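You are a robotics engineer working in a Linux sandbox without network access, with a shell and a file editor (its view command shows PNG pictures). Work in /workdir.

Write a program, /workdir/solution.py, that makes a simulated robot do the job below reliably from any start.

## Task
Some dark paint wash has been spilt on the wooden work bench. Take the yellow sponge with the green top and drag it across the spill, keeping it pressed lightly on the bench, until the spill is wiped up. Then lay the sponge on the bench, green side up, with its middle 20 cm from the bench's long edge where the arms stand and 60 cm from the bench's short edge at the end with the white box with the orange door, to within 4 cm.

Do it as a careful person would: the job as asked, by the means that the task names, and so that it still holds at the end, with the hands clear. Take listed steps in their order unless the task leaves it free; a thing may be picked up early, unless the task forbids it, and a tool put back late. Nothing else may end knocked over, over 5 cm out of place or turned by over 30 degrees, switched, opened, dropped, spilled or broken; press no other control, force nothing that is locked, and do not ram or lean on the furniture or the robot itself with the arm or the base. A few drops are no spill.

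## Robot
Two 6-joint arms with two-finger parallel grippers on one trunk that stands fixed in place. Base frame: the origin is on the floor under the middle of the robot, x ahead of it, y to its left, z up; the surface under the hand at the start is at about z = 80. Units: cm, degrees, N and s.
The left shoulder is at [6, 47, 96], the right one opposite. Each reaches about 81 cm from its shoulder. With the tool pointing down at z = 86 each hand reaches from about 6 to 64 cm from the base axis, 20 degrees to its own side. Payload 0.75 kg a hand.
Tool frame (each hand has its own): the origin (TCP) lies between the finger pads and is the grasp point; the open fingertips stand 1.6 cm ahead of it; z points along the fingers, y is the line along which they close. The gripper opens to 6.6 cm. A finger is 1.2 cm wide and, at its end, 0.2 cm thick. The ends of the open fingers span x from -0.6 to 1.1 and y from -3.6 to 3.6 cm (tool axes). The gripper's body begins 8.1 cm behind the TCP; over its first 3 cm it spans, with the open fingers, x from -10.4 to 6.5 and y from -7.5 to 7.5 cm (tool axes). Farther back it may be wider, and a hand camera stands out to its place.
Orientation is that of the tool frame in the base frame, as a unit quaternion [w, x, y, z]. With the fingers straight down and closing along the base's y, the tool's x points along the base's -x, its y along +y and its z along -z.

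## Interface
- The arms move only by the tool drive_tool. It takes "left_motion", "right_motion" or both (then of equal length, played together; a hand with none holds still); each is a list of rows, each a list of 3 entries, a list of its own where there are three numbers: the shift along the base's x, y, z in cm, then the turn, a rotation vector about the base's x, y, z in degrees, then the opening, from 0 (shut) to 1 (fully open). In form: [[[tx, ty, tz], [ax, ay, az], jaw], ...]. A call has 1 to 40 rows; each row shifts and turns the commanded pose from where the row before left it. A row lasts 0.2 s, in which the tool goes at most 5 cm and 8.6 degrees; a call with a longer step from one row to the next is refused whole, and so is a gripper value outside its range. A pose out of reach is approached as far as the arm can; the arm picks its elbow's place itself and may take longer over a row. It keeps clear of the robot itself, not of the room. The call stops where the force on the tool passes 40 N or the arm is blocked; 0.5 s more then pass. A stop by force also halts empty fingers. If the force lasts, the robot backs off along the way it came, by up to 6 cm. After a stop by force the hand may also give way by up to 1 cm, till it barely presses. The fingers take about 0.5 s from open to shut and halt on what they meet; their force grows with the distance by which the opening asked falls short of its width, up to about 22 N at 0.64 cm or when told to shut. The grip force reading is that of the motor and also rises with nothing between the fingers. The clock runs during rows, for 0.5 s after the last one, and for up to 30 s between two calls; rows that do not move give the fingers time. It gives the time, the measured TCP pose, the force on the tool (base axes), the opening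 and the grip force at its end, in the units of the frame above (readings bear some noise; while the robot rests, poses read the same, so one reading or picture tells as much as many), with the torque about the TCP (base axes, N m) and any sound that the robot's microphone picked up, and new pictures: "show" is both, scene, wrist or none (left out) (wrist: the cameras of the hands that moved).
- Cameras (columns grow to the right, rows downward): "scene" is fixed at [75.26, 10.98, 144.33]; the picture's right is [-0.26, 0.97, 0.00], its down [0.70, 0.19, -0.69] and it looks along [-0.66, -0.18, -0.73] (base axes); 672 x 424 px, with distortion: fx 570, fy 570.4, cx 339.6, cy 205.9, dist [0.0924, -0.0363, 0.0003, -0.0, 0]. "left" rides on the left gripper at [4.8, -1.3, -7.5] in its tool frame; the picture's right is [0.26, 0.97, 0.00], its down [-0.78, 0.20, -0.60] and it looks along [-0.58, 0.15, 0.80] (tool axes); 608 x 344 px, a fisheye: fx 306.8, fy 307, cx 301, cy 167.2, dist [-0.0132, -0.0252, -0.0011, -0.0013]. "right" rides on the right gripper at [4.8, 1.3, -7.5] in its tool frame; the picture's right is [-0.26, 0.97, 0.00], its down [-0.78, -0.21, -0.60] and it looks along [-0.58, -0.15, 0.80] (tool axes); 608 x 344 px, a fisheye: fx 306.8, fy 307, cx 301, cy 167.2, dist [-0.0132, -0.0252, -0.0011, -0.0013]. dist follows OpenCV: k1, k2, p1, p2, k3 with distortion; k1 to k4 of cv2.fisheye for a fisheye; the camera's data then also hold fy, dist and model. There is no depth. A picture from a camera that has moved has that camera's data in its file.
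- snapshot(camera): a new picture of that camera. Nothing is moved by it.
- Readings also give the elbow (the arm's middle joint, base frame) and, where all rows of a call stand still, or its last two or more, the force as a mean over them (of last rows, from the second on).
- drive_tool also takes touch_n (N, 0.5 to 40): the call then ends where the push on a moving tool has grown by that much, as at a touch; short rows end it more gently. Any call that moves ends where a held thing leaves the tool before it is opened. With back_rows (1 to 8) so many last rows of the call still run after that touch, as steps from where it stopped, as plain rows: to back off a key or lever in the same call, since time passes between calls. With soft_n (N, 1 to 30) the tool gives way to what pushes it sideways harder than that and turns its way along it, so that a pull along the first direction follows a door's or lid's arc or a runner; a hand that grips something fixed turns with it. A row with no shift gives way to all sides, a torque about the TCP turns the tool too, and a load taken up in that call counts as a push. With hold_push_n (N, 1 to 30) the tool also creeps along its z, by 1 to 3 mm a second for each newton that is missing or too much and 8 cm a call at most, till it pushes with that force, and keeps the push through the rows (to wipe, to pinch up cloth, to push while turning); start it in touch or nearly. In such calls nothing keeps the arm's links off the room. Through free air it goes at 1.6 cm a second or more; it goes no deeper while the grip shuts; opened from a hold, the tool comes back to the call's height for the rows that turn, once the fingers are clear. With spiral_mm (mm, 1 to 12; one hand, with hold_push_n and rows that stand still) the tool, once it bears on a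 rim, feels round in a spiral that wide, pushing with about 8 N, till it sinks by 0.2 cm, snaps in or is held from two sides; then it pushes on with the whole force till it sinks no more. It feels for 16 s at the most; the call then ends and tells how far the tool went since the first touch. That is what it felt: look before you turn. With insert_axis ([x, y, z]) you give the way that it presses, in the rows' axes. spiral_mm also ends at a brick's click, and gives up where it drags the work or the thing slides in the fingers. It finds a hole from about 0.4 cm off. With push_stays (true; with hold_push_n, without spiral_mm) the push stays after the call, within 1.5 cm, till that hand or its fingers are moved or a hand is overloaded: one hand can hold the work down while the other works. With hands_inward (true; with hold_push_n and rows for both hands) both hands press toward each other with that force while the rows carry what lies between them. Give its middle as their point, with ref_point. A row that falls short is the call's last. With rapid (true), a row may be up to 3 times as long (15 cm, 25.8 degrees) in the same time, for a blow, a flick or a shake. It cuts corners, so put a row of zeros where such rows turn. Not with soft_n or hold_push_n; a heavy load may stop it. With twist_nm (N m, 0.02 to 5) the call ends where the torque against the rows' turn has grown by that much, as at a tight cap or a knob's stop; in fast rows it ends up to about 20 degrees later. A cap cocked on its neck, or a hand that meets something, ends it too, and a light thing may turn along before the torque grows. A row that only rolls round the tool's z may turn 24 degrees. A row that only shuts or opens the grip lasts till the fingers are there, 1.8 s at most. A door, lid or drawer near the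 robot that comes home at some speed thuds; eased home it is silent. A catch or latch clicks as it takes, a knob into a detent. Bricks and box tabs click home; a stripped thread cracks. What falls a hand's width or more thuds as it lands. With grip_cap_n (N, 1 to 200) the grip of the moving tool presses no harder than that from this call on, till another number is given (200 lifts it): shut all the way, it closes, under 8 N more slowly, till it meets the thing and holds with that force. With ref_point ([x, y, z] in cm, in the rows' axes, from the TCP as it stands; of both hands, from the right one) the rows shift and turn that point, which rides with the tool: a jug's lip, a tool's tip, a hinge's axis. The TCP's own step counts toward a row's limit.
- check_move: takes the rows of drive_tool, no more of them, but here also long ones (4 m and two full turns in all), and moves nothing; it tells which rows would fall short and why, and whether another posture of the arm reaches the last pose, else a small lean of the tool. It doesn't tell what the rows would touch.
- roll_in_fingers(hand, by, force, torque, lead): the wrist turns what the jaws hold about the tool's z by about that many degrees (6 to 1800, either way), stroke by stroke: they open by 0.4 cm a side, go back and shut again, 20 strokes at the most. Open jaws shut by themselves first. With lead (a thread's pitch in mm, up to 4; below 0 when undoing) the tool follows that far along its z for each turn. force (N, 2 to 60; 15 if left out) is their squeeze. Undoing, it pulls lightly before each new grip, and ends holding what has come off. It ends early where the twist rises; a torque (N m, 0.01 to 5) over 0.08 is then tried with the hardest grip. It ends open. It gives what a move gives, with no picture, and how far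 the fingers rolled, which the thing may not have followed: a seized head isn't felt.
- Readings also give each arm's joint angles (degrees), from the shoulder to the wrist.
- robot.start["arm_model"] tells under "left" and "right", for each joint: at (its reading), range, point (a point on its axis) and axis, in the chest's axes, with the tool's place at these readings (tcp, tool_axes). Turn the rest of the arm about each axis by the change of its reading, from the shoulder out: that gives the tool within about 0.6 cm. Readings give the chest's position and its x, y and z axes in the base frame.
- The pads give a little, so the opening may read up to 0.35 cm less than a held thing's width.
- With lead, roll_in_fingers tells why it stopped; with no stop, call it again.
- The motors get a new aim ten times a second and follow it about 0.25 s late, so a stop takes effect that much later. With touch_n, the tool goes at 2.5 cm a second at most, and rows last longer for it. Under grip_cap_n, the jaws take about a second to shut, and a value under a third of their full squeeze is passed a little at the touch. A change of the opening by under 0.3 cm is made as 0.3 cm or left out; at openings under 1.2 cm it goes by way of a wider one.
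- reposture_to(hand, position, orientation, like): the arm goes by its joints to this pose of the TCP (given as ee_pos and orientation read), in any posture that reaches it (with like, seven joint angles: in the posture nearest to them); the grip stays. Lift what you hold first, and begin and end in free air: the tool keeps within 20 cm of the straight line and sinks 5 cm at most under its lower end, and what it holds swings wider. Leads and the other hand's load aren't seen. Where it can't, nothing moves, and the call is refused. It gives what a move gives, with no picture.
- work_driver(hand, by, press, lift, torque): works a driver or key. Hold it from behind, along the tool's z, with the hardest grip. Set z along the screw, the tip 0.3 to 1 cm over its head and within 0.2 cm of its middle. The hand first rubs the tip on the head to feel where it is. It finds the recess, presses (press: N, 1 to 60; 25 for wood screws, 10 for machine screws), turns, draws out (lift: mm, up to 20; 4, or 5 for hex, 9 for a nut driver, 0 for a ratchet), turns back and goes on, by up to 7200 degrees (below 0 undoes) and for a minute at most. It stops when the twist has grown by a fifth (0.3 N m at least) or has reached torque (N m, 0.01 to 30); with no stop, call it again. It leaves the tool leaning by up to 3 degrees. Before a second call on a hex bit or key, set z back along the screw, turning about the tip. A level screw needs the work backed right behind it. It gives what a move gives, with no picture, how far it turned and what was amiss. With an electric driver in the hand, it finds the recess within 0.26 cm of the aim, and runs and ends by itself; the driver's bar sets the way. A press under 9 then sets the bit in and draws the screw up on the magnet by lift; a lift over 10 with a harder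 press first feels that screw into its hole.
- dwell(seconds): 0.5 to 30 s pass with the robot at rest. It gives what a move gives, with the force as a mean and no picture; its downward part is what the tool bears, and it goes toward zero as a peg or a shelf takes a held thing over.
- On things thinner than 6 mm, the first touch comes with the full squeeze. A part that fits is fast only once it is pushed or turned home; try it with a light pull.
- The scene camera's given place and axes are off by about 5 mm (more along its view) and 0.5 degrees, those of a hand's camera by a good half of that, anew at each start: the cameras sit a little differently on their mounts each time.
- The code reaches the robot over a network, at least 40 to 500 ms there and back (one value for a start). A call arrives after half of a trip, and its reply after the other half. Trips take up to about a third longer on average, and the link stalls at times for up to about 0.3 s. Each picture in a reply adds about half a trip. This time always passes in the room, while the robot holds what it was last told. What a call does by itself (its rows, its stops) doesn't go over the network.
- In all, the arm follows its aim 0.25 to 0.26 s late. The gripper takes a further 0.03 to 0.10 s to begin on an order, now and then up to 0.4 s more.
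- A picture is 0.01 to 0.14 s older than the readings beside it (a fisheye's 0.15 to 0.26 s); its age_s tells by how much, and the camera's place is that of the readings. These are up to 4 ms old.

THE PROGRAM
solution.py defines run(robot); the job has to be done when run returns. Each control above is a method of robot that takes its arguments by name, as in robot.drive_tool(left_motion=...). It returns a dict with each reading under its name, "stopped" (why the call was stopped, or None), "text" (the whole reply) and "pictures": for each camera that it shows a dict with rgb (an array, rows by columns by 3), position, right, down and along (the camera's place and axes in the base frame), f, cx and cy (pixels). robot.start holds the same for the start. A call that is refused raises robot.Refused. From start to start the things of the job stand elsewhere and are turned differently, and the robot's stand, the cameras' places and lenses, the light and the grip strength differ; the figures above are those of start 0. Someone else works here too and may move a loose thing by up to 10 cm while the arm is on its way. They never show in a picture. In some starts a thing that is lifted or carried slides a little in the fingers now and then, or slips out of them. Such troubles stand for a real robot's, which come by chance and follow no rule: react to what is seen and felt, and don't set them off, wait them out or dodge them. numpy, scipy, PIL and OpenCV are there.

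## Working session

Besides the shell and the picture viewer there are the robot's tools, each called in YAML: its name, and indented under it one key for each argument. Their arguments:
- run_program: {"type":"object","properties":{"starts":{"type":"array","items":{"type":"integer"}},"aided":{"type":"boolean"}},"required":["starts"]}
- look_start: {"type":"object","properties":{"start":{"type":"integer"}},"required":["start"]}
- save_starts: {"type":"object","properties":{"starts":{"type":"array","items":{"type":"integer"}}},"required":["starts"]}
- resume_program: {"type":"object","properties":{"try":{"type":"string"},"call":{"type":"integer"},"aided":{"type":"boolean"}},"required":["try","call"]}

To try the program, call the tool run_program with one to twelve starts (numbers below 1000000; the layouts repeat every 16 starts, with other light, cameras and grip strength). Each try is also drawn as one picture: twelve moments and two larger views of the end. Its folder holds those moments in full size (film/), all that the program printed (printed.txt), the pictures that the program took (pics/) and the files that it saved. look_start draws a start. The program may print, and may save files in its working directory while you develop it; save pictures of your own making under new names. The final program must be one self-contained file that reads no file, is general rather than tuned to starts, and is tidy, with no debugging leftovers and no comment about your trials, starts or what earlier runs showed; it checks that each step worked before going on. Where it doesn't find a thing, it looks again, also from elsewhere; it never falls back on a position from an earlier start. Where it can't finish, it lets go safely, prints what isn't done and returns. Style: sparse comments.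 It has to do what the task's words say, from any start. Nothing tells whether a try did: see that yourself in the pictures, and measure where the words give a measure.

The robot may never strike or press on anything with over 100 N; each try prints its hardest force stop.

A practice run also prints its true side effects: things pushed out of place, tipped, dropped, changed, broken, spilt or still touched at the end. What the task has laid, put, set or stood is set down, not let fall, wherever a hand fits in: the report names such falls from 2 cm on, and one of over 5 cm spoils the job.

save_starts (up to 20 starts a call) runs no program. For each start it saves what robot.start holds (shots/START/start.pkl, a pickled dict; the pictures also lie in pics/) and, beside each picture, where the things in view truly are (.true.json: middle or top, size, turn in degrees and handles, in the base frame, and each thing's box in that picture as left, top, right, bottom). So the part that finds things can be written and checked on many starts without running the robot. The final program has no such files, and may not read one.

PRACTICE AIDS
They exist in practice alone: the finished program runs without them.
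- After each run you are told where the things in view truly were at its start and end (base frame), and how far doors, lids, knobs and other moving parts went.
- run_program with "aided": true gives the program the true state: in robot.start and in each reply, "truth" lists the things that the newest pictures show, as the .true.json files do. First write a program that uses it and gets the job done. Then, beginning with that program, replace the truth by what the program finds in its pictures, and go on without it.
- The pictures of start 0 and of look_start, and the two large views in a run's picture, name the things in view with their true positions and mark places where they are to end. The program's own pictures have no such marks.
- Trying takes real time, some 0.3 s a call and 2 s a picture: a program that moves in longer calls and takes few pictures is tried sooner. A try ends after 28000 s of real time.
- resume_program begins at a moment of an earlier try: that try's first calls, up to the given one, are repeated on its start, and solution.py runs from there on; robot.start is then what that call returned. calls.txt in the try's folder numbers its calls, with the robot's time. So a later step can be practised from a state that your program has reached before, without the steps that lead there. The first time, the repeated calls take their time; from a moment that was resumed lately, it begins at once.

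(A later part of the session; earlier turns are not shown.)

run_program:
  starts: [1,2,4,5,6,7,8,9]
  aided: true

```text
start 1: the program ran to its end; ended at 96 s after 78 calls; force stops 0; side effects: none; picture: runs/011_start1/film.png
truly, at the start (base frame, cm): sponge middle [44.0, 13.4, 81.6], turned -113.0 degrees; bench front strip top [35.0, 70.0, 80.0], turned -90.0 degrees; miniature cushion middle [51.0, 27.5, 80.4], turned -86.0 degrees; miniature cushion middle [50.4, 37.4, 80.4], turned -122.0 degrees; miniature cushion middle [53.8, 31.6, 80.4], turned -55.0 degrees; miniature cushion middle [53.2, 40.8, 80.4], turned -78.0 degrees; miniature potted palm middle [58.0, 35.0, 81.1], turned -70.0 degrees; miniature book middle [58.0, 29.0, 80.2], turned -105.0 degrees; miniature log middle [53.2, 17.9, 80.7], turned -90.0 degrees; log dish middle [53.5, 18.5, 80.7], turned -90.0 degrees; miniature book middle [58.6, 26.3, 80.2], turned -80.0 degrees; miniature book middle [58.0, 23.6, 80.2], turned -55.0 degrees; miniature log middle [54.1, 16.2, 80.7], turned -90.0 degrees; miniature console table middle [64.0, 40.0, 81.8], turned -88.0 degrees; miniature vase middle [63.5, 28.0, 80.8], turned -90.0 degrees; miniature fruit bowl middle [63.5, 24.5, 80.4], turned -90.0 degrees
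truly, at the end (base frame, cm): sponge middle [41.6, 15.6, 81.6], turned -36.0 degrees; miniature cushion middle [50.4, 37.4, 80.4], turned -122.0 degrees; mixing cup middle [55.0, -39.0, 82.5], turned -90.0 degrees; miniature cushion middle [51.0, 27.5, 80.4], turned -86.0 degrees; stirring stick middle [52.5, -26.0, 80.1], turned -84.0 degrees; miniature cushion middle [53.8, 31.6, 80.4], turned -55.0 degrees; miniature potted palm middle [58.0, 35.0, 81.1], turned -70.0 degrees; miniature book middle [58.0, 29.0, 80.2], turned -105.0 degrees; log dish middle [53.5, 18.5, 80.7], turned -90.0 degrees; miniature book middle [58.6, 26.3, 80.2], turned -80.0 degrees; blue glue brush middle [58.1, -21.8, 80.4], turned -92.0 degrees; miniature log middle [54.1, 16.2, 80.7], turned -90.0 degrees; miniature console table middle [64.0, 40.0, 81.8], turned -88.0 degrees; brush water jar middle [66.0, -35.0, 84.2], turned -90.0 degrees; red paint brush middle [61.4, -21.3, 80.4], turned -86.0 degrees; miniature coffee table middle [66.0, 33.5, 81.0], turned -93.0 degrees
   #55 62s l  d [0.   0.   1.42] p [32.57 -9.12 82.74] [-56.2  26.4   5.1] F [-0.3, 4.0, -5.3] g 3.0 30.9 
    #56 63s l  d [0.   0.   1.31] p [32.37 -8.87 82.96] [-56.4  25.3   5.4] F [0.0, 2.0, -9.2] g 3.0 31.3 
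    #57 64s l  d [0.   0.   1.09] p [32.36 -8.95 84.1 ] [-56.4  25.3   5.4] F [0.0, 2.2, -9.1] g 3.0 30.4 
    #58 65s l  d [ 0.   0.  -0.8] p [32.4  -9.15 84.22] [-56.4  25.9   5.2] F [5.8, -13.7, -3.7] g 3.0 31.2 
    #59 68s l  d [ 6.27 24.03  0.  ] p [38.52 14.34 85.36] [-44.6  28.4   2.3] F [10.6, -13.5, -5.9] g 3.0 30.7 
< wipe None
> inspect at #59
    #61 70s r  d [ 2.9  29.58 -1.55] p [32.05 -8.5  98.88] [52.8  0.3  0.4] F [-10.2, -13.5, -4.8] g 6.61 0.1 
    #63 73s r  d [ -3.05 -29.5    1.12] p [ 29.34 -37.42  99.88] [ 0.9 -0.3 -0.3] F [10.8, 4.9, 1.7] g 6.61 0.0 
< inspect (True, np.float64(54.6875))
    #64 74s l  d [2.5  0.92 0.  ] p [40.76 15.47 86.38] [-42.5  29.1   2.2] F [-9.2, 8.3, -1.2] g 3.0 31.1 
> release at #64
    #65 77s lP d [0. 0. 0.] p [41.19 15.17 84.85] [-42.3  30.1   2.1] F [1.3, -3.0, 7.3] g 3.0 30.6 
    #66 80s lP d [0. 0. 0.] p [41.26 15.17 83.27] [-42.2  30.1   2.2] F [3.4, -1.6, 6.8] g 3.0 30.9 
    #67 82s lP d [0. 0. 0.] p [41.25 15.19 82.94] [-42.3  30.2   2.3] F [1.6, -1.6, 7.5] g 3.0 30.8 
    #68 85s lP d [0. 0. 0.] p [41.27 15.18 82.94] [-42.3  30.5   2.3] F [-0.4, 1.3, 11.5] g 3.0 31.6 
> let_go at #68
    #69 86s l  d [0. 0. 1.] p [41.13 15.29 82.89] [-42.6  29.8   2.4] F [0.5, -0.7, -1.6] g 3.0 31.5 
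    #70 88s l  d [0. 0. 0.] p [41.12 15.36 82.87] [-42.1  29.6   2.3] F [5.2, -3.5, -0.8] g 6.61 0.0 
    #71 89s l  d [0.  0.  1.5] p [40.7  15.71 83.04] [-42.1  28.    2.3] F [1.9, -2.9, -9.8] g 6.61 0.0 
    #72 90s l  d [0.   0.   1.33] p [40.6  15.82 84.25] [-42.2  27.7   2.3] F [-1.9, 0.4, -11.0] g 6.61 0.0 
  #73 see hand ([41.29, 15.07], 137.4, -0.21, [-2.4, 3.1]) truth ([41.6, 15.6, 81.6], -36.0, 0)
    #74 92s l  d [0.   0.   1.52] p [40.64 15.76 85.68] [-42.1  27.6   2.4] F [-1.3, 2.0, -10.5] g 6.61 0.1 
  #75 see hand ([41.3, 15.05], 137.4, -0.2, [-2.4, 3.2]) truth ([41.6, 15.6, 81.6], -36.0, 0)
    #76 93s l  d [0.   0.   6.62] p [40.84 15.53 92.25] [-42.3  27.7   2.3] F [-1.4, -0.6, -10.1] g 6.61 0.0 
< let_go None
< release None
    #77 96s l  d [-11.84  22.47   7.75] p [ 29.67  37.45 101.8 ] [-0.3  2.2  0.6] F [13.1, -5.3, 3.2] g 6.61 0.1 
  #78 see scene ([41.68, 14.85], 143.4, -0.07, [0.1, -0.1]) truth ([41.6, 15.6, 81.6], -36.0, 0)
The spill is wiped up.
The sponge lies at its place.

start 2: the program ran to its end; ended at 87 s after 73 calls; force stops 0; side effects: none; picture: runs/011_start2/film.png
truly, at the start (base frame, cm): sponge middle [41.4, 17.6, 81.6], turned -86.0 degrees; bench front strip top [35.0, 70.0, 80.0], turned -90.0 degrees; miniature cushion middle [51.0, 27.5, 80.4], turned -86.0 degrees; miniature log middle [52.9, 21.0, 80.7], turned -90.0 degrees; miniature log middle [53.2, 17.9, 80.7], turned -90.0 degrees; miniature log middle [53.8, 19.8, 80.7], turned -90.0 degrees; log dish middle [53.5, 18.5, 80.7], turned -90.0 degrees; miniature log middle [54.1, 16.2, 80.7], turned -90.0 degrees; miniature cushion middle [53.8, 31.6, 80.4], turned -55.0 degrees; miniature cushion middle [50.4, 37.4, 80.4],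 turned -122.0 degrees; miniature book middle [58.0, 23.6, 80.2], turned -55.0 degrees; miniature book middle [58.0, 29.0, 80.2], turned -105.0 degrees; miniature book middle [58.6, 26.3, 80.2], turned -80.0 degrees; miniature potted palm middle [58.0, 35.0, 81.1], turned -70.0 degrees; miniature cushion middle [53.2, 40.8, 80.4], turned -78.0 degrees; white brick panel middle [54.5, 4.0, 80.5], turned -88.0 degrees
truly, at the end (base frame, cm): sponge middle [40.9, 15.5, 81.6], turned -42.0 degrees; bench front strip top [35.0, 70.0, 80.0], turned -90.0 degrees; miniature cushion middle [50.4, 37.4, 80.4], turned -122.0 degrees; mixing cup middle [55.0, -39.0, 82.5], turned -90.0 degrees; miniature cushion middle [53.2, 40.8, 80.4], turned -78.0 degrees; miniature cushion middle [51.0, 27.5, 80.4], turned -86.0 degrees; miniature cushion middle [53.8, 31.6, 80.4], turned -55.0 degrees; stirring stick middle [52.5, -26.0, 80.1], turned -84.0 degrees; miniature potted palm middle [58.0, 35.0, 81.1], turned -70.0 degrees; miniature log middle [52.9, 21.0, 80.7], turned -90.0 degrees; miniature book middle [58.0, 29.0, 80.2], turned -105.0 degrees; miniature log middle [53.8, 19.8, 80.7], turned -90.0 degrees; log dish middle [53.5, 18.5, 80.7], turned -90.0 degrees; miniature log middle [53.2, 17.9, 80.7], turned -90.0 degrees; miniature book middle [58.6, 26.3, 80.2], turned -80.0 degrees; miniature book middle [58.0, 23.6, 80.2], turned -55.0 degrees
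56s l  d [0.  0.  1.5] p [33.11 -8.51 81.7 ] [-55.6  25.   -0.6] F [-3.1, 10.0, -0.9] g 3.32 17.9 
    #51 57s l  d [0.   0.   1.43] p [32.74 -8.37 81.8 ] [-55.6  23.6  -0.4] F [-2.0, 5.1, -5.5] g 3.32 17.5 
    #52 58s l  d [0.   0.   1.33] p [32.55 -8.21 82.18] [-55.7  22.7  -0.3] F [-0.8, 0.6, -8.6] g 3.32 17.5 
    #53 58s l  d [0.   0.   0.95] p [32.56 -8.24 83.1 ] [-55.8  22.6  -0.3] F [0.6, -0.1, -9.2] g 3.32 17.2 
    #54 59s l  d [ 0.   0.  -0.8] p [32.62 -8.41 83.2 ] [-56.   23.2  -0.4] F [10.4, -21.5, -3.7] g 3.32 17.4 
    #55 62s l  d [ 6.22 23.97  0.  ] p [38.7  14.95 84.35] [-44.3  26.   -1.7] F [11.0, -11.1, -6.0] g 3.32 17.9 
< wipe None
> inspect at #55
    #57 65s r  d [ 3.18 30.17 -1.64] p [32.59 -8.24 98.9 ] [52.8  0.5  0.2] F [-10.9, -16.8, -6.1] g 6.6 0.1 
    #59 67s r  d [ -3.59 -29.76   1.1 ] p [ 29.11 -37.36  99.89] [ 1.  -0.5 -0.3] F [11.9, 5.9, 1.5] g 6.6 0.1 
< inspect (True, np.float64(53.6875))
    #60 68s l  d [1.99 1.35 0.  ] p [40.64 16.47 84.88] [-41.4  26.4  -1.7] F [-6.4, 4.7, -3.6] g 3.32 17.0 
> release at #60
    #61 71s lP d [0. 0. 0.] p [41.08 16.2  83.67] [-41.3  27.6  -1.8] F [0.8, -1.9, 5.0] g 3.32 17.3 
    #62 74s lP d [0. 0. 0.] p [41.09 16.19 82.19] [-41.3  27.6  -1.8] F [2.1, -2.8, 6.5] g 3.32 17.6 
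    #63 76s lP d [0. 0. 0.] p [41.13 16.2  82.01] [-41.3  27.9  -1.8] F [-1.6, 1.1, 6.7] g 3.32 17.8 
> let_go at #63
    #64 77s l  d [0. 0. 1.] p [40.89 16.37 81.89] [-41.7  26.6  -1.7] F [-2.2, 0.0, -4.7] g 3.32 17.6 
    #65 80s l  d [0. 0. 0.] p [40.89 16.33 81.91] [-41.5  26.8  -1.9] F [5.4, -3.6, 0.4] g 6.6 0.1 
    #66 81s l  d [0.  0.  1.5] p [40.58 16.67 82.29] [-41.4  25.   -1.8] F [-0.9, 1.1, -9.9] g 6.6 0.1 
    #67 82s l  d [0.   0.   1.12] p [40.53 16.69 83.43] [-41.3  25.   -1.8] F [-0.4, 0.6, -10.4] g 6.6 0.1 
  #68 see hand ([41.07, 16.1], 138.4, -0.22, [0.5, -0.9]) truth ([40.9, 15.5, 81.6], -42.0, 0)
    #69 84s l  d [0.   0.   1.38] p [40.6  16.66 84.76] [-41.3  25.   -1.8] F [0.4, 0.4, -10.1] g 6.6 0.0 
  #70 see hand ([41.06, 16.1], 138.2, -0.17, [0.4, -1.0]) truth ([40.9, 15.5, 81.6], -42.0, 0)
    #71 85s l  d [0.   0.   7.54] p [40.85 16.4  92.3 ] [-41.3  25.1  -1.8] F [0.3, -0.1, -9.1] g 6.6 0.1 
< let_go None
< release None
    #72 87s l  d [-11.85  21.6    7.7 ] p [ 29.53  37.71 101.46] [-0.7  2.1  0.7] F [10.3, -6.6, 0.8] g 6.6 0.0 
  #73 see scene ([40.87, 15.06], 138.3, -0.02, [-0.1, -0.1]) truth ([40.9, 15.5, 81.6], -42.0, 0)
The spill is wiped up.
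The sponge lies at its place.

start 4: the program ran to its end; ended at 104 s after 77 calls; force stops 0; side effects: none; picture: runs/011_start4/film.png
truly, at the start (base frame, cm): sponge middle [29.6, 5.1, 81.6], turned 39.0 degrees; bench front strip top [35.0, 60.0, 80.0], turned -90.0 degrees; miniature cushion middle [51.0, 17.5, 80.4], turned -86.0 degrees; white brick panel middle [54.5, -6.0, 80.5], turned -88.0 degrees; grey brick panel middle [55.0, -19.5, 80.5], turned -93.0 degrees; miniature log middle [52.9, 11.0, 80.7], turned -90.0 degrees; miniature cushion middle [50.4, 27.4, 80.4], turned -122.0 degrees; miniature log middle [53.2, 7.9, 80.7], turned -90.0 degrees; miniature log middle [53.8, 9.8, 80.7], turned -90.0 degrees; log dish middle [53.5, 8.5, 80.7], turned -90.0 degrees; miniature cushion middle [53.8, 21.6, 80.4], turned -55.0 degrees; miniature log middle [54.1, 6.2, 80.7], turned -90.0 degrees; miniature book middle [58.0, 13.6, 80.2], turned -55.0 degrees; miniature cushion middle [53.2, 30.8, 80.4], turned -78.0 degrees; miniature book middle [58.0, 19.0, 80.2], turned -105.0 degrees; miniature book middle [58.6, 16.3, 80.2], turned -80.0 degrees
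truly, at the end (base frame, cm): sponge middle [40.5, 5.3, 81.6], turned 59.0 degrees; miniature cushion middle [50.4, 27.4, 80.4], turned -122.0 degrees; stirring stick middle [52.5, -36.0, 80.1], turned -84.0 degrees; miniature cushion middle [53.2, 30.8, 80.4], turned -78.0 degrees; mixing cup middle [55.0, -49.0, 82.5], turned -90.0 degrees; miniature cushion middle [53.8, 21.6, 80.4], turned -55.0 degrees; miniature cushion middle [51.0, 17.5, 80.4], turned -86.0 degrees; blue glue brush middle [58.1, -31.8, 80.4], turned -92.0 degrees; miniature potted palm middle [58.0, 25.0, 81.1], turned -70.0 degrees; grey brick panel middle [55.0, -19.5, 80.5], turned -93.0 degrees; red paint brush middle [61.4, -31.3, 80.4], turned -86.0 degrees; miniature console table middle [64.0, 30.0, 81.8], turned -88.0 degrees; miniature book middle [58.0, 19.0, 80.2], turned -105.0 degrees; miniature log middle [52.9, 11.0, 80.7], turned -90.0 degrees; brush water jar middle [66.0, -45.0, 84.2], turned -90.0 degrees; miniature book middle [58.6, 16.3, 80.2], turned -80.0 degrees

    #54 68s r  d [0.   0.   0.99] p [32.12 -7.49 84.39] [46.3 25.3  2.8] F [-0.9, -3.1, -10.2] g 2.89 30.6 
    #55 68s r  d [ 0.   0.  -0.8] p [32.27 -7.24 84.55] [46.5 26.3  3. ] F [1.3, 1.7, -2.3] g 2.89 31.1 
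    #56 70s r  d [ 1.99 -8.39  0.  ] p [ 34.19 -15.14  84.43] [46.9 26.1  3.4] F [10.9, 13.4, -6.4] g 2.89 30.8 
    #57 73s r  d [  3.75 -16.06   0.  ] p [ 38.01 -31.17  84.82] [26.5 26.9  1.5] F [12.0, 7.3, -5.9] g 2.89 31.5 
< wipe None
> inspect at #57
    #59 76s l  d [ -0.16 -38.03  -1.37] p [28.81  0.48 98.61] [-61.2  -0.3  -0.4] F [-11.5, 23.3, -8.0] g 6.59 0.1 
    #61 78s l  d [ 0.19 37.52  1.39] p [ 29.2   37.01 100.26] [-0.9  0.1  0.3] F [12.1, -5.7, 2.9] g 6.59 0.0 
< inspect (True, np.float64(49.625))
    #62 80s r  d [ 0.76 12.62  0.  ] p [ 38.74 -19.02  85.55] [26.1 27.9  1.4] F [-9.6, -10.9, 1.4] g 2.89 30.9 
    #63 84s r  d [ 1.38 23.84  0.  ] p [40.28  4.78 85.05] [56.2 26.2  1.5] F [-13.6, -21.9, 0.8] g 2.89 30.6 
> release at #63
    #64 87s rP d [0. 0. 0.] p [40.49  5.29 83.09] [56.6 27.   1.6] F [1.1, 2.4, 8.9] g 2.89 31.2 
    #65 90s rP d [0. 0. 0.] p [40.5   5.31 83.08] [56.6 27.   1.6] F [-0.5, -1.0, 8.0] g 2.89 30.6 
> let_go at #65
    #66 91s r  d [0. 0. 1.] p [40.45  5.26 83.11] [56.6 26.7  1.6] F [-3.0, -5.6, 1.3] g 2.89 31.0 
    #67 93s r  d [0. 0. 0.] p [40.37  5.13 82.99] [56.6 26.2  1.4] F [-0.1, -1.2, 1.5] g 6.59 0.1 
    #68 94s r  d [0.  0.  1.5] p [40.05  4.65 82.82] [56.4 24.4  1.5] F [-6.5, -9.7, -6.2] g 6.59 0.1 
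    #69 95s r  d [0.   0.   1.67] p [39.98  4.54 83.37] [56.5 23.3  1.5] F [-0.4, -3.2, -9.3] g 6.59 0.1 
    #70 96s r  d [0.   0.   1.12] p [39.96  4.58 84.51] [56.5 23.3  1.5] F [-0.9, -2.9, -9.3] g 6.59 0.1 
  #71 see hand ([40.39, 5.26], 56.6, -0.29, [-1.8, -1.4]) truth ([40.5, 5.3, 81.6], 59.0, 0)
    #72 98s r  d [0.   0.   1.38] p [40.04  4.68 85.81] [56.5 23.3  1.5] F [-1.2, -2.3, -8.9] g 6.59 0.0 
  #73 see hand ([40.37, 5.3], 56.6, -0.31, [-1.8, -1.2]) truth ([40.5, 5.3, 81.6], 59.0, 0)
    #74 100s r  d [0.   0.   6.49] p [40.15  5.02 92.14] [56.5 23.3  1.5] F [-1.0, -2.7, -9.3] g 6.59 0.1 
< let_go None
< release None
    #75 103s r  d [-11.15 -43.02   7.86] p [ 29.39 -37.44 103.49] [ 0.3  3.1 -0.4] F [12.8, 5.7, 4.3] g 6.59 0.1 
    #76 104s r  d [-0.39 -0.56 -3.49] p [ 28.79 -38.09 101.  ] [-0.1  1.1  0.5] F [0.0, 1.4, 7.1] g 6.59 0.0 
  #77 see scene ([39.84, 4.6], 58.8, -0.09, [0.1, -0.1]) truth ([40.5, 5.3, 81.6], 59.0, 0)
The spill is wiped up.
The sponge lies at its place.

start 5: the program ran to its end; ended at 97 s after 78 calls; force stops 0; side effects: none; picture: runs/011_start5/film.png
truly, at the start (base frame, cm): sponge middle [39.2, 5.1, 81.6], turned 52.0 degrees; bench front strip top [35.0, 65.0, 80.0], turned -90.0 degrees; grey brick panel middle [55.0, -14.5, 80.5], turned -93.0 degrees; white brick panel middle [54.5, -1.0, 80.5], turned -88.0 degrees; miniature log middle [52.9, 16.0, 80.7], turned -90.0 degrees; miniature cushion middle [51.0, 22.5, 80.4], turned -86.0 degrees; miniature log middle [53.2, 12.9, 80.7], turned -90.0 degrees; log dish middle [53.5, 13.5, 80.7], turned -90.0 degrees; miniature log middle [53.8, 14.8, 80.7], turned -90.0 degrees; miniature log middle [54.1, 11.2, 80.7], turned -90.0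 degrees; stirring stick middle [52.5, -31.0, 80.1], turned -84.0 degrees; miniature cushion middle [53.8, 26.6, 80.4], turned -55.0 degrees; blue glue brush middle [58.1, -26.8, 80.4], turned -92.0 degrees; miniature cushion middle [50.4, 32.4, 80.4], turned -122.0 degrees; miniature book middle [58.0, 18.6, 80.2], turned -55.0 degrees; miniature book middle [58.6, 21.3, 80.2], turned -80.0 degrees
truly, at the end (base frame, cm): sponge middle [40.6, 10.7, 81.6], turned 135.0 degrees; miniature cushion middle [50.4, 32.4, 80.4], turned -122.0 degrees; stirring stick middle [52.5, -31.0, 80.1], turned -84.0 degrees; mixing cup middle [55.0, -44.0, 82.5], turned -90.0 degrees; miniature cushion middle [53.2, 35.8, 80.4], turned -78.0 degrees; miniature cushion middle [51.0, 22.5, 80.4], turned -86.0 degrees; miniature cushion middle [53.8, 26.6, 80.4], turned -55.0 degrees; miniature potted palm middle [58.0, 30.0, 81.1], turned -70.0 degrees; blue glue brush middle [58.1, -26.8, 80.4], turned -92.0 degrees; miniature log middle [52.9, 16.0, 80.7], turned -90.0 degrees; miniature book middle [58.0, 24.0, 80.2], turned -105.0 degrees; miniature console table middle [64.0, 35.0, 81.8], turned -88.0 degrees; red paint brush middle [61.4, -26.3, 80.4], turned -86.0 degrees; miniature log middle [53.8, 14.8, 80.7], turned -90.0 degrees; miniature book middle [58.6, 21.3, 80.2], turned -80.0 degrees; grey brick panel middle [55.0, -14.5, 80.5], turned -93.0 degrees
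p [ 31.86 -11.2   83.41] [-58.1  30.    2.9] F [0.4, -0.2, -6.8] g 2.97 31.0 
    #56 66s l  d [0.   0.   1.32] p [ 31.6  -11.04  83.69] [-58.4  28.6   3.2] F [-0.5, 1.4, -9.2] g 2.97 30.6 
    #57 66s l  d [0.   0.   1.04] p [ 31.53 -11.04  84.72] [-58.5  28.5   3.2] F [0.7, 2.7, -8.8] g 2.97 31.4 
    #58 67s l  d [ 0.   0.  -0.8] p [ 31.58 -11.21  84.86] [-58.5  29.2   3. ] F [2.0, -6.0, -4.0] g 2.97 31.1 
    #59 70s l  d [ 6.3  22.97  0.  ] p [37.79 11.   85.87] [-48.2  32.2   0.9] F [10.5, -12.9, -5.6] g 2.97 31.0 
    #60 71s l  d [0.09 0.76 0.  ] p [37.96 11.75 86.09] [-47.8  32.2   1.2] F [10.4, -12.2, -7.4] g 2.97 31.3 
< wipe None
> inspect at #60
    #62 74s r  d [ 2.3  26.7  -1.69] p [ 31.49 -11.89  98.52] [51.2 -0.   0. ] F [-10.1, -14.1, -5.6] g 6.6 0.0 
    #64 76s r  d [ -2.49 -26.11   1.48] p [ 29.52 -37.36 100.23] [0.9 0.  0.1] F [11.4, 5.3, 2.5] g 6.6 0.2 
< inspect (True, np.float64(46.25))
    #65 77s l  d [ 1.82 -1.58  0.  ] p [39.7  10.59 87.21] [-47.4  33.3   1.1] F [-10.2, 10.5, 1.2] g 2.97 30.8 
> release at #65
    #66 81s lP d [0. 0. 0.] p [40.06 10.29 85.05] [-47.4  33.8   0.9] F [2.7, -2.8, 6.6] g 2.97 30.9 
    #67 83s lP d [0. 0. 0.] p [40.06 10.29 83.35] [-47.3  33.9   1. ] F [1.9, -1.4, 6.8] g 2.97 31.3 
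    #68 86s lP d [0. 0. 0.] p [40.08 10.28 83.34] [-47.3  34.    1. ] F [2.4, -2.5, 8.4] g 2.97 30.4 
> let_go at #68
    #69 87s l  d [0. 0. 1.] p [39.94 10.44 83.28] [-47.4  33.    1.1] F [-0.7, 0.2, -2.7] g 2.97 31.2 
    #70 89s l  d [0. 0. 0.] p [39.87 10.51 83.23] [-47.4  32.8   1.1] F [0.6, -0.7, -3.3] g 6.57 0.0 
    #71 90s l  d [0.  0.  1.5] p [39.53 10.88 83.51] [-47.4  31.1   1. ] F [-1.0, 2.1, -10.2] g 6.57 0.1 
    #72 91s l  d [0.   0.   1.22] p [39.54 10.86 84.7 ] [-47.4  31.1   1. ] F [-1.2, 1.3, -10.0] g 6.57 0.1 
  #73 see hand ([40.29, 10.03], 132.0, -0.29, [0.3, 2.0]) truth ([40.6, 10.7, 81.6], 135.0, 0)
    #74 92s l  d [0.   0.   1.43] p [39.63 10.78 86.15] [-47.4  31.1   1. ] F [-1.6, 1.5, -10.3] g 6.57 0.1 
  #75 see hand ([40.22, 10.05], 132.5, -0.34, [-0.2, 2.1]) truth ([40.6, 10.7, 81.6], 135.0, 0)
    #76 94s l  d [0.   0.   6.15] p [39.83 10.6  92.22] [-47.2  31.1   1.1] F [-0.4, 1.4, -10.1] g 6.57 0.1 
< let_go None
< release None
    #77 97s l  d [-10.83  27.4    7.78] p [ 29.56  37.15 101.97] [-0.3  2.3  0.4] F [10.1, -5.4, 1.9] g 6.57 0.2 
  #78 see scene ([39.85, 11.08], 135.9, -0.12, [-0.2, -0.1]) truth ([40.6, 10.7, 81.6], 135.0, 0)
The spill is wiped up.
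The sponge lies at its place.

start 6: the program ran to its end; ended at 107 s after 72 calls; force stops 0; side effects: none; picture: runs/011_start6/film.png
truly, at the start (base frame, cm): sponge middle [29.3, 25.5, 81.6], turned -130.0 degrees; bench front strip top [35.0, 70.0, 80.0], turned -90.0 degrees; white brick panel middle [54.5, 4.0, 80.5], turned -88.0 degrees; grey brick panel middle [55.0, -9.5, 80.5], turned -93.0 degrees; miniature log middle [54.1, 16.2, 80.7], turned -90.0 degrees; miniature log middle [53.2, 17.9, 80.7], turned -90.0 degrees; log dish middle [53.5, 18.5, 80.7], turned -90.0 degrees; miniature log middle [53.8, 19.8, 80.7], turned -90.0 degrees; miniature log middle [52.9, 21.0, 80.7], turned -90.0 degrees; miniature cushion middle [50.4, 37.4, 80.4], turned -122.0 degrees; miniature cushion middle [51.0, 27.5, 80.4], turned -86.0 degrees; stirring stick middle [52.5, -26.0, 80.1], turned -84.0 degrees; miniature cushion middle [53.8, 31.6, 80.4], turned -55.0 degrees; blue glue brush middle [58.1, -21.8, 80.4], turned -92.0 degrees; miniature cushion middle [53.2, 40.8, 80.4], turned -78.0 degrees; plywood floor panel middle [66.5, 1.0, 80.4], turned -89.0 degrees
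truly, at the end (base frame, cm): sponge middle [39.9, 13.7, 81.6], turned -47.0 degrees; bench front strip top [35.0, 70.0, 80.0], turned -90.0 degrees; miniature cushion middle [50.4, 37.4, 80.4], turned -122.0 degrees; mixing cup middle [55.0, -39.0, 82.5], turned -90.0 degrees; miniature cushion middle [51.0, 27.5, 80.4], turned -86.0 degrees; miniature cushion middle [53.2, 40.8, 80.4], turned -78.0 degrees; stirring stick middle [52.5, -26.0, 80.1], turned -84.0 degrees; miniature cushion middle [53.8, 31.6, 80.4], turned -55.0 degrees; miniature potted palm middle [58.0, 35.0, 81.1], turned -70.0 degrees; miniature log middle [52.9, 21.0, 80.7], turned -90.0 degrees; miniature book middle [58.0, 29.0, 80.2], turned -105.0 degrees; miniature log middle [53.8, 19.8, 80.7], turned -90.0 degrees; log dish middle [53.5, 18.5, 80.7], turned -90.0 degrees; miniature log middle [53.2, 17.9, 80.7], turned -90.0 degrees; miniature book middle [58.6, 26.3, 80.2], turned -80.0 degrees; blue glue brush middle [58.1, -21.8, 80.4], turned -92.0 degrees
   #49 70s lP d [-1.28 -0.73  0.  ] p [32.52 -8.26 82.86] [-56.7  24.6  -1.8] F [-4.4, 16.9, 4.5] g 3.03 23.3 
    #50 71s l  d [0.  0.  1.5] p [31.84 -8.24 82.96] [-56.7  23.2  -1.8] F [-4.9, 12.5, -0.9] g 3.03 22.5 
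    #51 72s l  d [0.  0.  1.4] p [31.66 -8.05 83.06] [-56.7  22.1  -1.7] F [-0.4, 1.8, -5.8] g 3.0 22.1 
    #52 73s l  d [0.  0.  1.3] p [31.59 -7.94 83.78] [-56.7  21.4  -1.6] F [-0.8, 1.8, -8.4] g 3.0 22.9 
    #53 75s l  d [ 0.   0.  -0.8] p [31.64 -8.25 84.1 ] [-56.7  22.   -1.6] F [2.7, -6.6, -2.0] g 3.09 22.3 
    #54 78s l  d [ 6.18 23.94  0.  ] p [37.7  15.24 84.86] [-45.1  25.4  -3.5] F [11.4, -9.4, -5.0] g 3.06 22.5 
< wipe None
> inspect at #54
    #56 81s r  d [ 2.35 30.08 -1.51] p [31.55 -8.2  98.69] [54.3  0.   0.3] F [-9.0, -14.4, -5.2] g 6.6 0.0 
    #58 84s r  d [ -2.55 -29.8    1.31] p [ 29.5  -36.98  99.92] [ 0.6 -0.1 -0.2] F [11.0, 4.8, 0.9] g 6.6 0.0 
< inspect (True, np.float64(51.0))
    #59 85s l  d [ 2.17 -0.79  0.  ] p [39.81 14.57 85.9 ] [-43.8  26.5  -3.3] F [-10.0, 7.4, 0.6] g 3.03 21.9 
> release at #59
    #60 89s lP d [0. 0. 0.] p [40.15 14.41 83.87] [-43.8  26.6  -3.2] F [0.9, -2.3, 6.6] g 3.03 22.1 
    #61 92s lP d [0. 0. 0.] p [40.19 14.38 83.44] [-43.7  26.9  -3.2] F [-0.4, -1.2, 7.1] g 3.03 22.0 
    #62 94s lP d [0. 0. 0.] p [40.21 14.37 83.42] [-43.8  27.1  -3.2] F [-0.8, 0.9, 8.9] g 3.03 21.8 
> let_go at #62
    #63 96s l  d [0. 0. 1.] p [40.08 14.52 83.38] [-43.9  26.3  -3.1] F [-0.3, 0.1, -2.1] g 3.03 21.7 
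    #64 98s l  d [0. 0. 0.] p [40.07 14.7  83.33] [-43.4  25.8  -2.9] F [0.3, 0.9, -3.0] g 6.6 0.2 
    #65 99s l  d [0.  0.  1.5] p [39.72 14.93 83.81] [-43.4  24.6  -3.1] F [-0.7, 2.1, -9.9] g 6.6 0.1 
    #66 100s l  d [0.   0.   1.02] p [39.78 14.88 84.74] [-43.5  24.5  -3.1] F [-1.5, 0.7, -9.3] g 6.6 0.1 
  #67 see hand ([40.22, 14.36], 135.3, -0.17, [1.6, -1.8]) truth ([39.9, 13.7, 81.6], -47.0, 0)
    #68 102s l  d [0.   0.   1.49] p [39.8  14.83 86.28] [-43.6  24.5  -3.2] F [-0.9, 0.8, -9.1] g 6.6 0.0 
  #69 see hand ([40.18, 14.37], 135.7, -0.19, [1.9, -2.5]) truth ([39.9, 13.7, 81.6], -47.0, 0)
    #70 104s l  d [0.   0.   6.02] p [39.99 14.7  92.1 ] [-43.4  24.5  -3.2] F [0.0, 0.9, -8.7] g 6.6 0.2 
< let_go None
< release None
    #71 107s l  d [-10.99  23.3    7.9 ] p [ 29.52  37.33 101.9 ] [-0.8  1.9  0.1] F [10.4, -5.0, 3.2] g 6.6 0.0 
  #72 see scene ([38.88, 13.47], 133.6, -0.0, [0.0, 0.0]) truth ([39.9, 13.7, 81.6], -47.0, 0)
The spill is wiped up.
The sponge lies at its place.

start 7: the program ran to its end; ended at 101 s after 77 calls; force stops 0; side effects: none; picture: runs/011_start7/film.png
truly, at the start (base frame, cm): sponge middle [30.7, -1.0, 81.6], turned 15.0 degrees; bench front strip top [40.0, 60.0, 80.0], turned -90.0 degrees; miniature cushion middle [56.0, 17.5, 80.4], turned -86.0 degrees; miniature log middle [57.9, 11.0, 80.7], turned -90.0 degrees; miniature log middle [58.2, 7.9, 80.7], turned -90.0 degrees; log dish middle [58.5, 8.5, 80.7], turned -90.0 degrees; miniature log middle [58.8, 9.8, 80.7], turned -90.0 degrees; miniature log middle [59.1, 6.2, 80.7], turned -90.0 degrees; miniature cushion middle [55.4, 27.4, 80.4], turned -122.0 degrees; miniature cushion middle [58.8, 21.6, 80.4], turned -55.0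 degrees; white brick panel middle [59.5, -6.0, 80.5], turned -88.0 degrees; grey brick panel middle [60.0, -19.5, 80.5], turned -93.0 degrees; miniature book middle [63.0, 13.6, 80.2], turned -55.0 degrees
truly, at the end (base frame, cm): sponge middle [46.9, 3.9, 81.6], turned 50.0 degrees; miniature cushion middle [55.4, 27.4, 80.4], turned -122.0 degrees; stirring stick middle [57.5, -36.0, 80.1], turned -84.0 degrees; miniature cushion middle [58.2, 30.8, 80.4], turned -78.0 degrees; mixing cup middle [60.0, -49.0, 82.5], turned -90.0 degrees; miniature cushion middle [56.0, 17.5, 80.4], turned -86.0 degrees; miniature cushion middle [58.8, 21.6, 80.4], turned -55.0 degrees; blue glue brush middle [63.1, -31.8, 80.4], turned -92.0 degrees; miniature potted palm middle [63.0, 25.0, 81.1], turned -70.0 degrees; grey brick panel middle [60.0, -19.5, 80.5], turned -93.0 degrees; red paint brush middle [66.4, -31.3, 80.4], turned -86.0 degrees; miniature book middle [63.0, 19.0, 80.2], turned -105.0 degrees; miniature log middle [57.9, 11.0, 80.7], turned -90.0 degrees; miniature console table middle [69.0, 30.0, 81.8], turned -88.0 degrees
.9] g 3.31 18.7 
    #54 65s r  d [0.   0.   1.21] p [38.3  -6.85 83.73] [41.9 29.4  1.2] F [0.4, -0.8, -10.4] g 3.31 18.0 
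    #55 65s r  d [ 0.   0.  -0.8] p [38.41 -6.68 83.89] [41.9 30.   1.3] F [3.0, 1.9, -2.4] g 3.31 18.9 
    #56 69s r  d [  5.18 -24.3    0.  ] p [ 43.46 -30.29  84.16] [23.7 30.7 -0.1] F [12.9, 6.1, -6.8] g 3.31 19.1 
    #57 70s r  d [ 0.13 -0.69  0.  ] p [ 43.62 -31.11  84.26] [22.8 30.4 -0.1] F [6.6, 3.6, -10.2] g 3.31 18.9 
< wipe None
> inspect at #57
    #59 73s l  d [  3.48 -36.06  -1.34] p [32.38  2.38 98.77] [-57.2   0.   -0.3] F [-12.9, 22.6, -8.4] g 6.59 0.2 
    #61 76s l  d [-3.38 35.62  1.23] p [ 29.14  37.48 100.31] [-0.6  0.2  0.2] F [11.6, -5.6, 2.4] g 6.59 0.0 
< inspect (True, np.float64(49.375))
    #62 78s r  d [ 0.89 12.15  0.  ] p [ 44.6  -19.29  85.17] [22.6 31.8 -0.2] F [-9.0, -8.7, 2.5] g 3.31 19.0 
    #63 81s r  d [ 1.55 22.78  0.  ] p [46.38  3.38 84.69] [51.1 30.1 -0.3] F [-15.6, -17.6, 0.7] g 3.31 18.7 
> release at #63
    #64 84s rP d [0. 0. 0.] p [46.56  3.74 82.11] [51.2 30.9 -0.3] F [-1.2, -0.3, 8.7] g 3.31 19.1 
    #65 87s rP d [0. 0. 0.] p [46.57  3.75 82.11] [51.2 31.  -0.2] F [-2.6, -3.8, 6.8] g 3.31 19.0 
> let_go at #65
    #66 88s r  d [0. 0. 1.] p [46.55  3.74 82.12] [51.4 30.9 -0.3] F [3.3, 2.9, 1.1] g 3.31 18.9 
    #67 90s r  d [0. 0. 0.] p [46.02  3.94 82.15] [52.  30.2 -0.3] F [-6.5, -4.9, 1.8] g 6.59 0.1 
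    #68 91s r  d [0.  0.  1.5] p [45.92  3.61 82.14] [52.3 28.8 -0.5] F [1.9, 4.5, -4.2] g 6.59 0.1 
    #69 92s r  d [0.   0.   1.51] p [45.8   3.2  82.19] [52.  27.3 -0.3] F [-0.1, 0.6, -8.8] g 6.59 0.0 
    #70 94s r  d [0.   0.   1.46] p [45.82  3.23 83.62] [52.  27.2 -0.2] F [0.9, 0.3, -9.2] g 6.59 0.0 
  #71 see hand ([46.55, 4.35], 52.1, -0.32, [0.5, 2.1]) truth ([46.9, 3.9, 81.6], 50.0, 0)
    #72 95s r  d [0.   0.   1.43] p [45.87  3.3  85.04] [51.8 27.2 -0.2] F [0.4, 0.7, -9.1] g 6.59 0.0 
  #73 see hand ([46.59, 4.35], 52.0, -0.28, [0.4, 2.1]) truth ([46.9, 3.9, 81.6], 50.0, 0)
    #74 97s r  d [0.   0.   7.26] p [46.17  3.64 92.23] [52.  27.2 -0.1] F [0.2, 0.2, -7.8] g 6.59 0.0 
< let_go None
< release None
    #75 100s r  d [-17.17 -41.64   7.77] p [ 29.72 -37.44 103.52] [-0.2  2.9 -0.6] F [11.7, 5.6, 3.6] g 6.59 0.1 
    #76 101s r  d [-0.72 -0.56 -3.52] p [ 28.62 -38.32 100.53] [-0.3  0.3  0. ] F [5.2, 3.4, 5.0] g 6.59 0.0 
  #77 see scene ([46.26, 2.88], 49.8, 0.07, [-0.1, 0.2]) truth ([46.9, 3.9, 81.6], 50.0, 0)
The spill is wiped up.
The sponge lies at its place.

start 8: the program ran to its end; ended at 165 s after 108 calls; force stops 0; side effects: sponge was laid on the spill, not wiped over it; picture: runs/011_start8/film.png
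truly, at the start (base frame, cm): sponge middle [45.3, 21.7, 81.6], turned 99.0 degrees; bench front strip top [40.0, 70.0, 80.0], turned -90.0 degrees; miniature cushion middle [56.0, 27.5, 80.4], turned -86.0 degrees; miniature cushion middle [55.4, 37.4, 80.4], turned -122.0 degrees; miniature cushion middle [58.8, 31.6, 80.4], turned -55.0 degrees; miniature log middle [57.9, 21.0, 80.7], turned -90.0 degrees; miniature cushion middle [58.2, 40.8, 80.4], turned -78.0 degrees; miniature log middle [58.8, 19.8, 80.7], turned -90.0 degrees; miniature log middle [58.2, 17.9, 80.7], turned -90.0 degrees; log dish middle [58.5, 18.5, 80.7], turned -90.0 degrees; miniature potted palm middle [63.0, 35.0, 81.1], turned -70.0 degrees; miniature book middle [63.0, 29.0, 80.2], turned -105.0 degrees; miniature book middle [63.0, 23.6, 80.2], turned -55.0 degrees; miniature book middle [63.6, 26.3, 80.2], turned -80.0 degrees; white brick panel middle [59.5, 4.0, 80.5], turned -88.0 degrees; grey brick panel middle [60.0, -9.5, 80.5], turned -93.0 degrees
truly, at the end (base frame, cm): sponge middle [45.3, 21.7, 81.6], turned 99.0 degrees; miniature cushion middle [56.0, 27.5, 80.4], turned -86.0 degrees; mixing cup middle [60.0, -39.0, 82.5], turned -90.0 degrees; miniature cushion middle [58.8, 31.6, 80.4], turned -55.0 degrees; stirring stick middle [57.5, -26.0, 80.1], turned -84.0 degrees; miniature log middle [57.9, 21.0, 80.7], turned -90.0 degrees; miniature log middle [58.8, 19.8, 80.7], turned -90.0 degrees; miniature log middle [58.2, 17.9, 80.7], turned -90.0 degrees; log dish middle [58.5, 18.5, 80.7], turned -90.0 degrees; miniature book middle [63.0, 29.0, 80.2], turned -105.0 degrees; miniature book middle [63.6, 26.3, 80.2], turned -80.0 degrees; miniature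 log middle [59.1, 16.2, 80.7], turned -90.0 degrees; miniature book middle [63.0, 23.6, 80.2], turned -55.0 degrees; blue glue brush middle [63.1, -21.8, 80.4], turned -92.0 degrees; miniature vase middle [68.5, 28.0, 80.8], turned -90.0 degrees
truly, parts that move: miniature lamp switch slides from 0 (shut) to 4 (open) mm: 0 at the start, 0 to 0 on the way, 0 at the end
36s l  d [-15.65  16.19   7.25] p [ 29.48  37.48 100.06] [-1.  -0.1  0.8] F [11.4, -4.3, 0.7] g 6.6 0.1 
  #90 see scene ([44.58, 21.45], 98.8, 0.12, [0.0, 0.2]) truth ([45.3, 21.7, 81.6], 99.0, 0)
> plan at #90
< plan ('left', 'lean', 30, 'low', -1, 'yaw', -81, (True, True))
> approach at #90
    #91 140s l  d [ 15.09 -15.75  -7.17] p [44.05 22.23 92.83] [-80.7  30.   -0.8] F [-15.2, 4.7, -1.6] g 6.6 0.0 
    #92 141s l  d [ 0.52 -0.5   0.06] p [44.71 21.71 92.87] [-81.2  30.4  -0.2] F [-15.1, 5.7, -2.4] g 6.6 0.0 
  #93 see hand None truth ([45.3, 21.7, 81.6], 99.0, 0)
  follow False toes [-3.17  3.49] [8.   7.97] dyaw -0.0
< approach False
  #94 see hand None truth ([45.3, 21.7, 81.6], 99.0, 0)
    #95 146s l  d [-15.71  16.29   7.13] p [ 29.45  37.4  100.14] [-1.  -0.5  0.9] F [11.7, -5.3, 2.9] g 6.6 0.1 
  #96 see scene ([44.59, 21.46], 98.7, 0.13, [0.0, 0.2]) truth ([45.3, 21.7, 81.6], 99.0, 0)
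> plan at #96
< plan ('left', 'lean', 30, 'low', -1, 'yaw', -81, (True, True))
> approach at #96
    #97 150s l  d [ 15.12 -15.66  -7.25] p [43.92 22.32 92.78] [-80.9  30.3  -1. ] F [-15.5, 4.0, -1.9] g 6.6 0.1 
    #98 151s l  d [ 0.65 -0.58  0.11] p [44.65 21.79 92.85] [-81.4  30.2  -0.3] F [-15.0, 6.5, -2.0] g 6.6 0.1 
  #99 see hand None truth ([45.3, 21.7, 81.6], 99.0, 0)
  follow False toes [-3.23  3.43] [7.98 7.95] dyaw 0.1
< approach False
  #100 see hand None truth ([45.3, 21.7, 81.6], 99.0, 0)
    #101 155s l  d [-15.65  16.21   7.15] p [ 29.71  37.49 100.12] [-1.  -0.4  0.8] F [12.6, -5.6, 2.5] g 6.6 0.1 
  #102 see scene ([44.6, 21.45], 98.8, 0.12, [0.0, 0.2]) truth ([45.3, 21.7, 81.6], 99.0, 0)
> plan at #102
< plan ('left', 'lean', 30, 'low', -1, 'yaw', -81, (True, True))
> approach at #102
    #103 159s l  d [ 14.87 -15.76  -7.23] p [43.79 22.12 92.68] [-80.6  29.8  -0.7] F [-15.3, 4.7, -1.4] g 6.6 0.0 
    #104 160s l  d [ 0.79 -0.39  0.21] p [44.59 21.68 92.95] [-81.3  30.3  -0.3] F [-14.4, 4.7, -2.1] g 6.6 0.1 
  #105 see hand None truth ([45.3, 21.7, 81.6], 99.0, 0)
  follow False toes [-3.31  3.35] [8.08 8.05] dyaw 0.1
< approach False
  #106 see hand None truth ([45.3, 21.7, 81.6], 99.0, 0)
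    #107 165s l  d [-15.59  16.32   7.05] p [ 29.7   37.65 100.07] [-1.1 -0.2  0.7] F [11.8, -5.5, 2.3] g 6.6 0.2 
  #108 see scene ([44.6, 21.45], 98.8, 0.12, [0.0, 0.2]) truth ([45.3, 21.7, 81.6], 99.0, 0)
Stopped: the tries are used up.
> release at #108
< release None
Not done: the spill isn't wiped up.
Not done: the sponge isn't laid at its place.

start 9: the program ran to its end; ended at 145 s after 107 calls; force stops 0; side effects: none; picture: runs/011_start9/film.png
truly, at the start (base frame, cm): sponge middle [26.7, 18.0, 81.6], turned -158.0 degrees; bench front strip top [35.0, 65.0, 80.0], turned -90.0 degrees; miniature cushion middle [51.0, 22.5, 80.4], turned -86.0 degrees; white brick panel middle [54.5, -1.0, 80.5], turned -88.0 degrees; miniature log middle [52.9, 16.0, 80.7], turned -90.0 degrees; miniature log middle [53.8, 14.8, 80.7], turned -90.0 degrees; miniature log middle [53.2, 12.9, 80.7], turned -90.0 degrees; miniature cushion middle [50.4, 32.4, 80.4], turned -122.0 degrees; miniature cushion middle [53.8, 26.6, 80.4], turned -55.0 degrees; log dish middle [53.5, 13.5, 80.7], turned -90.0 degrees; grey brick panel middle [55.0, -14.5, 80.5], turned -93.0 degrees; miniature log middle [54.1, 11.2, 80.7], turned -90.0 degrees; miniature book middle [58.0, 18.6, 80.2], turned -55.0 degrees; miniature book middle [58.0, 24.0, 80.2], turned -105.0 degrees; miniature book middle [58.6, 21.3, 80.2], turned -80.0 degrees; miniature potted palm middle [58.0, 30.0, 81.1], turned -70.0 degrees
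truly, at the end (base frame, cm): sponge middle [40.4, 8.2, 81.6], turned 130.0 degrees; bench front strip top [35.0, 65.0, 80.0], turned -90.0 degrees; miniature cushion middle [50.4, 32.4, 80.4], turned -122.0 degrees; stirring stick middle [52.5, -31.0, 80.1], turned -84.0 degrees; miniature cushion middle [53.2, 35.8, 80.4], turned -78.0 degrees; mixing cup middle [55.0, -44.0, 82.5], turned -90.0 degrees; miniature cushion middle [51.0, 22.5, 80.4], turned -86.0 degrees; miniature cushion middle [53.8, 26.6, 80.4], turned -55.0 degrees; miniature potted palm middle [58.0, 30.0, 81.1], turned -70.0 degrees; blue glue brush middle [58.1, -26.8, 80.4], turned -92.0 degrees; miniature log middle [52.9, 16.0, 80.7], turned -90.0 degrees; miniature book middle [58.0, 24.0, 80.2], turned -105.0 degrees; miniature console table middle [64.0, 35.0, 81.8], turned -88.0 degrees; miniature log middle [53.8, 14.8, 80.7], turned -90.0 degrees; red paint brush middle [61.4, -26.3, 80.4], turned -86.0 degrees; miniature book middle [58.6, 21.3, 80.2], turned -80.0 degrees
30.0, 0)
    #85 116s l  d [ 0.    0.   -0.75] p [39.32 10.05 84.13] [-47.7  30.7  -2.3] F [6.0, -5.8, -1.2] g 6.56 0.1 
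    #86 118s l  d [-0.15  0.21 -0.97] p [39.41  9.94 84.07] [-47.9  32.   -2.3] F [3.8, -5.0, 2.9] g 6.56 0.1 
    #87 119s l  d [-0.24  0.32 -0.91] p [39.21 10.11 83.59] [-48.   32.6  -2.4] F [2.3, -2.2, 5.9] g 6.56 0.0 
    #88 120s l  d [0.56 0.5  0.  ] p [39.85 10.82 83.45] [-42.8  32.6  -2.4] F [1.5, 0.8, 4.5] g 6.58 1.2 
    #89 121s l  d [0.   0.   0.91] p [39.63 11.15 83.2 ] [-42.7  31.2  -2.2] F [2.7, -3.9, -4.9] g 6.57 0.1 
    #90 122s l  d [0.   0.   1.16] p [39.4  11.41 83.56] [-42.7  30.2  -2.1] F [3.5, -2.4, -9.7] g 6.56 0.1 
    #91 124s l  d [0.  0.  0.8] p [39.38 11.42 84.18] [-42.8  30.   -2. ] F [-0.5, 0.4, -10.6] g 6.56 0.0 
  #92 see hand None truth ([41.2, 8.8, 81.6], 132.0, 0)
    #93 125s l  d [ 0.    0.   -1.02] p [39.59 11.14 84.43] [-42.7  31.1  -2.1] F [3.8, -1.2, 0.4] g 6.56 0.1 
    #94 127s l  d [-0.21  0.28 -1.27] p [39.62 11.06 84.2 ] [-42.9  32.4  -2.3] F [1.9, -2.7, 6.6] g 6.56 0.0 
    #95 128s l  d [-0.24  0.36 -1.04] p [39.4  11.25 83.12] [-42.9  32.5  -2.3] F [2.0, -2.1, 7.1] g 6.56 0.1 
    #96 129s l  d [-0.56 -0.5   0.  ] p [38.74 10.78 83.03] [-48.2  32.6  -2.4] F [-3.2, 1.7, 5.3] g 6.57 0.6 
    #97 130s l  d [0.   0.   1.33] p [38.4  11.25 82.65] [-47.8  30.8  -2.5] F [1.5, -2.0, -7.8] g 6.56 0.1 
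    #98 132s l  d [0.   0.   1.71] p [38.24 11.43 83.93] [-47.8  30.   -2.6] F [0.2, 0.8, -10.3] g 6.56 0.1 
  #99 see hand None truth ([40.4, 8.2, 81.6], 131.0, 0)
    #100 134s l  d [ 0.    0.   -0.77] p [38.46 11.19 84.16] [-47.8  31.   -2.6] F [3.1, -3.2, -1.7] g 6.56 0.1 
    #101 135s l  d [-0.22  0.24 -1.  ] p [38.47 11.16 84.02] [-47.8  32.   -2.5] F [3.2, -4.9, 4.6] g 6.56 0.0 
    #102 136s l  d [-0.23  0.27 -0.86] p [38.38 11.28 83.53] [-47.9  32.5  -2.5] F [1.5, -2.1, 6.8] g 6.56 0.1 
    #103 137s l  d [0. 0. 0.] p [38.35 11.3  83.48] [-47.8  32.5  -2.6] F [1.2, -1.7, 6.1] g 6.56 0.0 
    #104 140s l  d [0.   0.   8.82] p [38.1  11.72 90.15] [-47.7  30.1  -2.6] F [1.4, 0.6, -9.7] g 6.56 0.1 
    #105 142s l  d [0.   0.   2.15] p [38.16 11.7  92.35] [-47.5  30.   -2.6] F [1.5, -0.7, -10.2] g 6.56 0.1 
< let_go None
< release None
    #106 144s l  d [-9.16 26.3   7.65] p [ 29.47  37.35 101.62] [-1.1  1.7  0.4] F [9.4, -4.2, 0.4] g 6.56 0.1 
  #107 see scene ([40.28, 7.94], 129.7, -0.03, [-0.0, -0.1]) truth ([40.4, 8.2, 81.6], 130.0, 0)
The spill is wiped up.
The sponge lies at its place.
```

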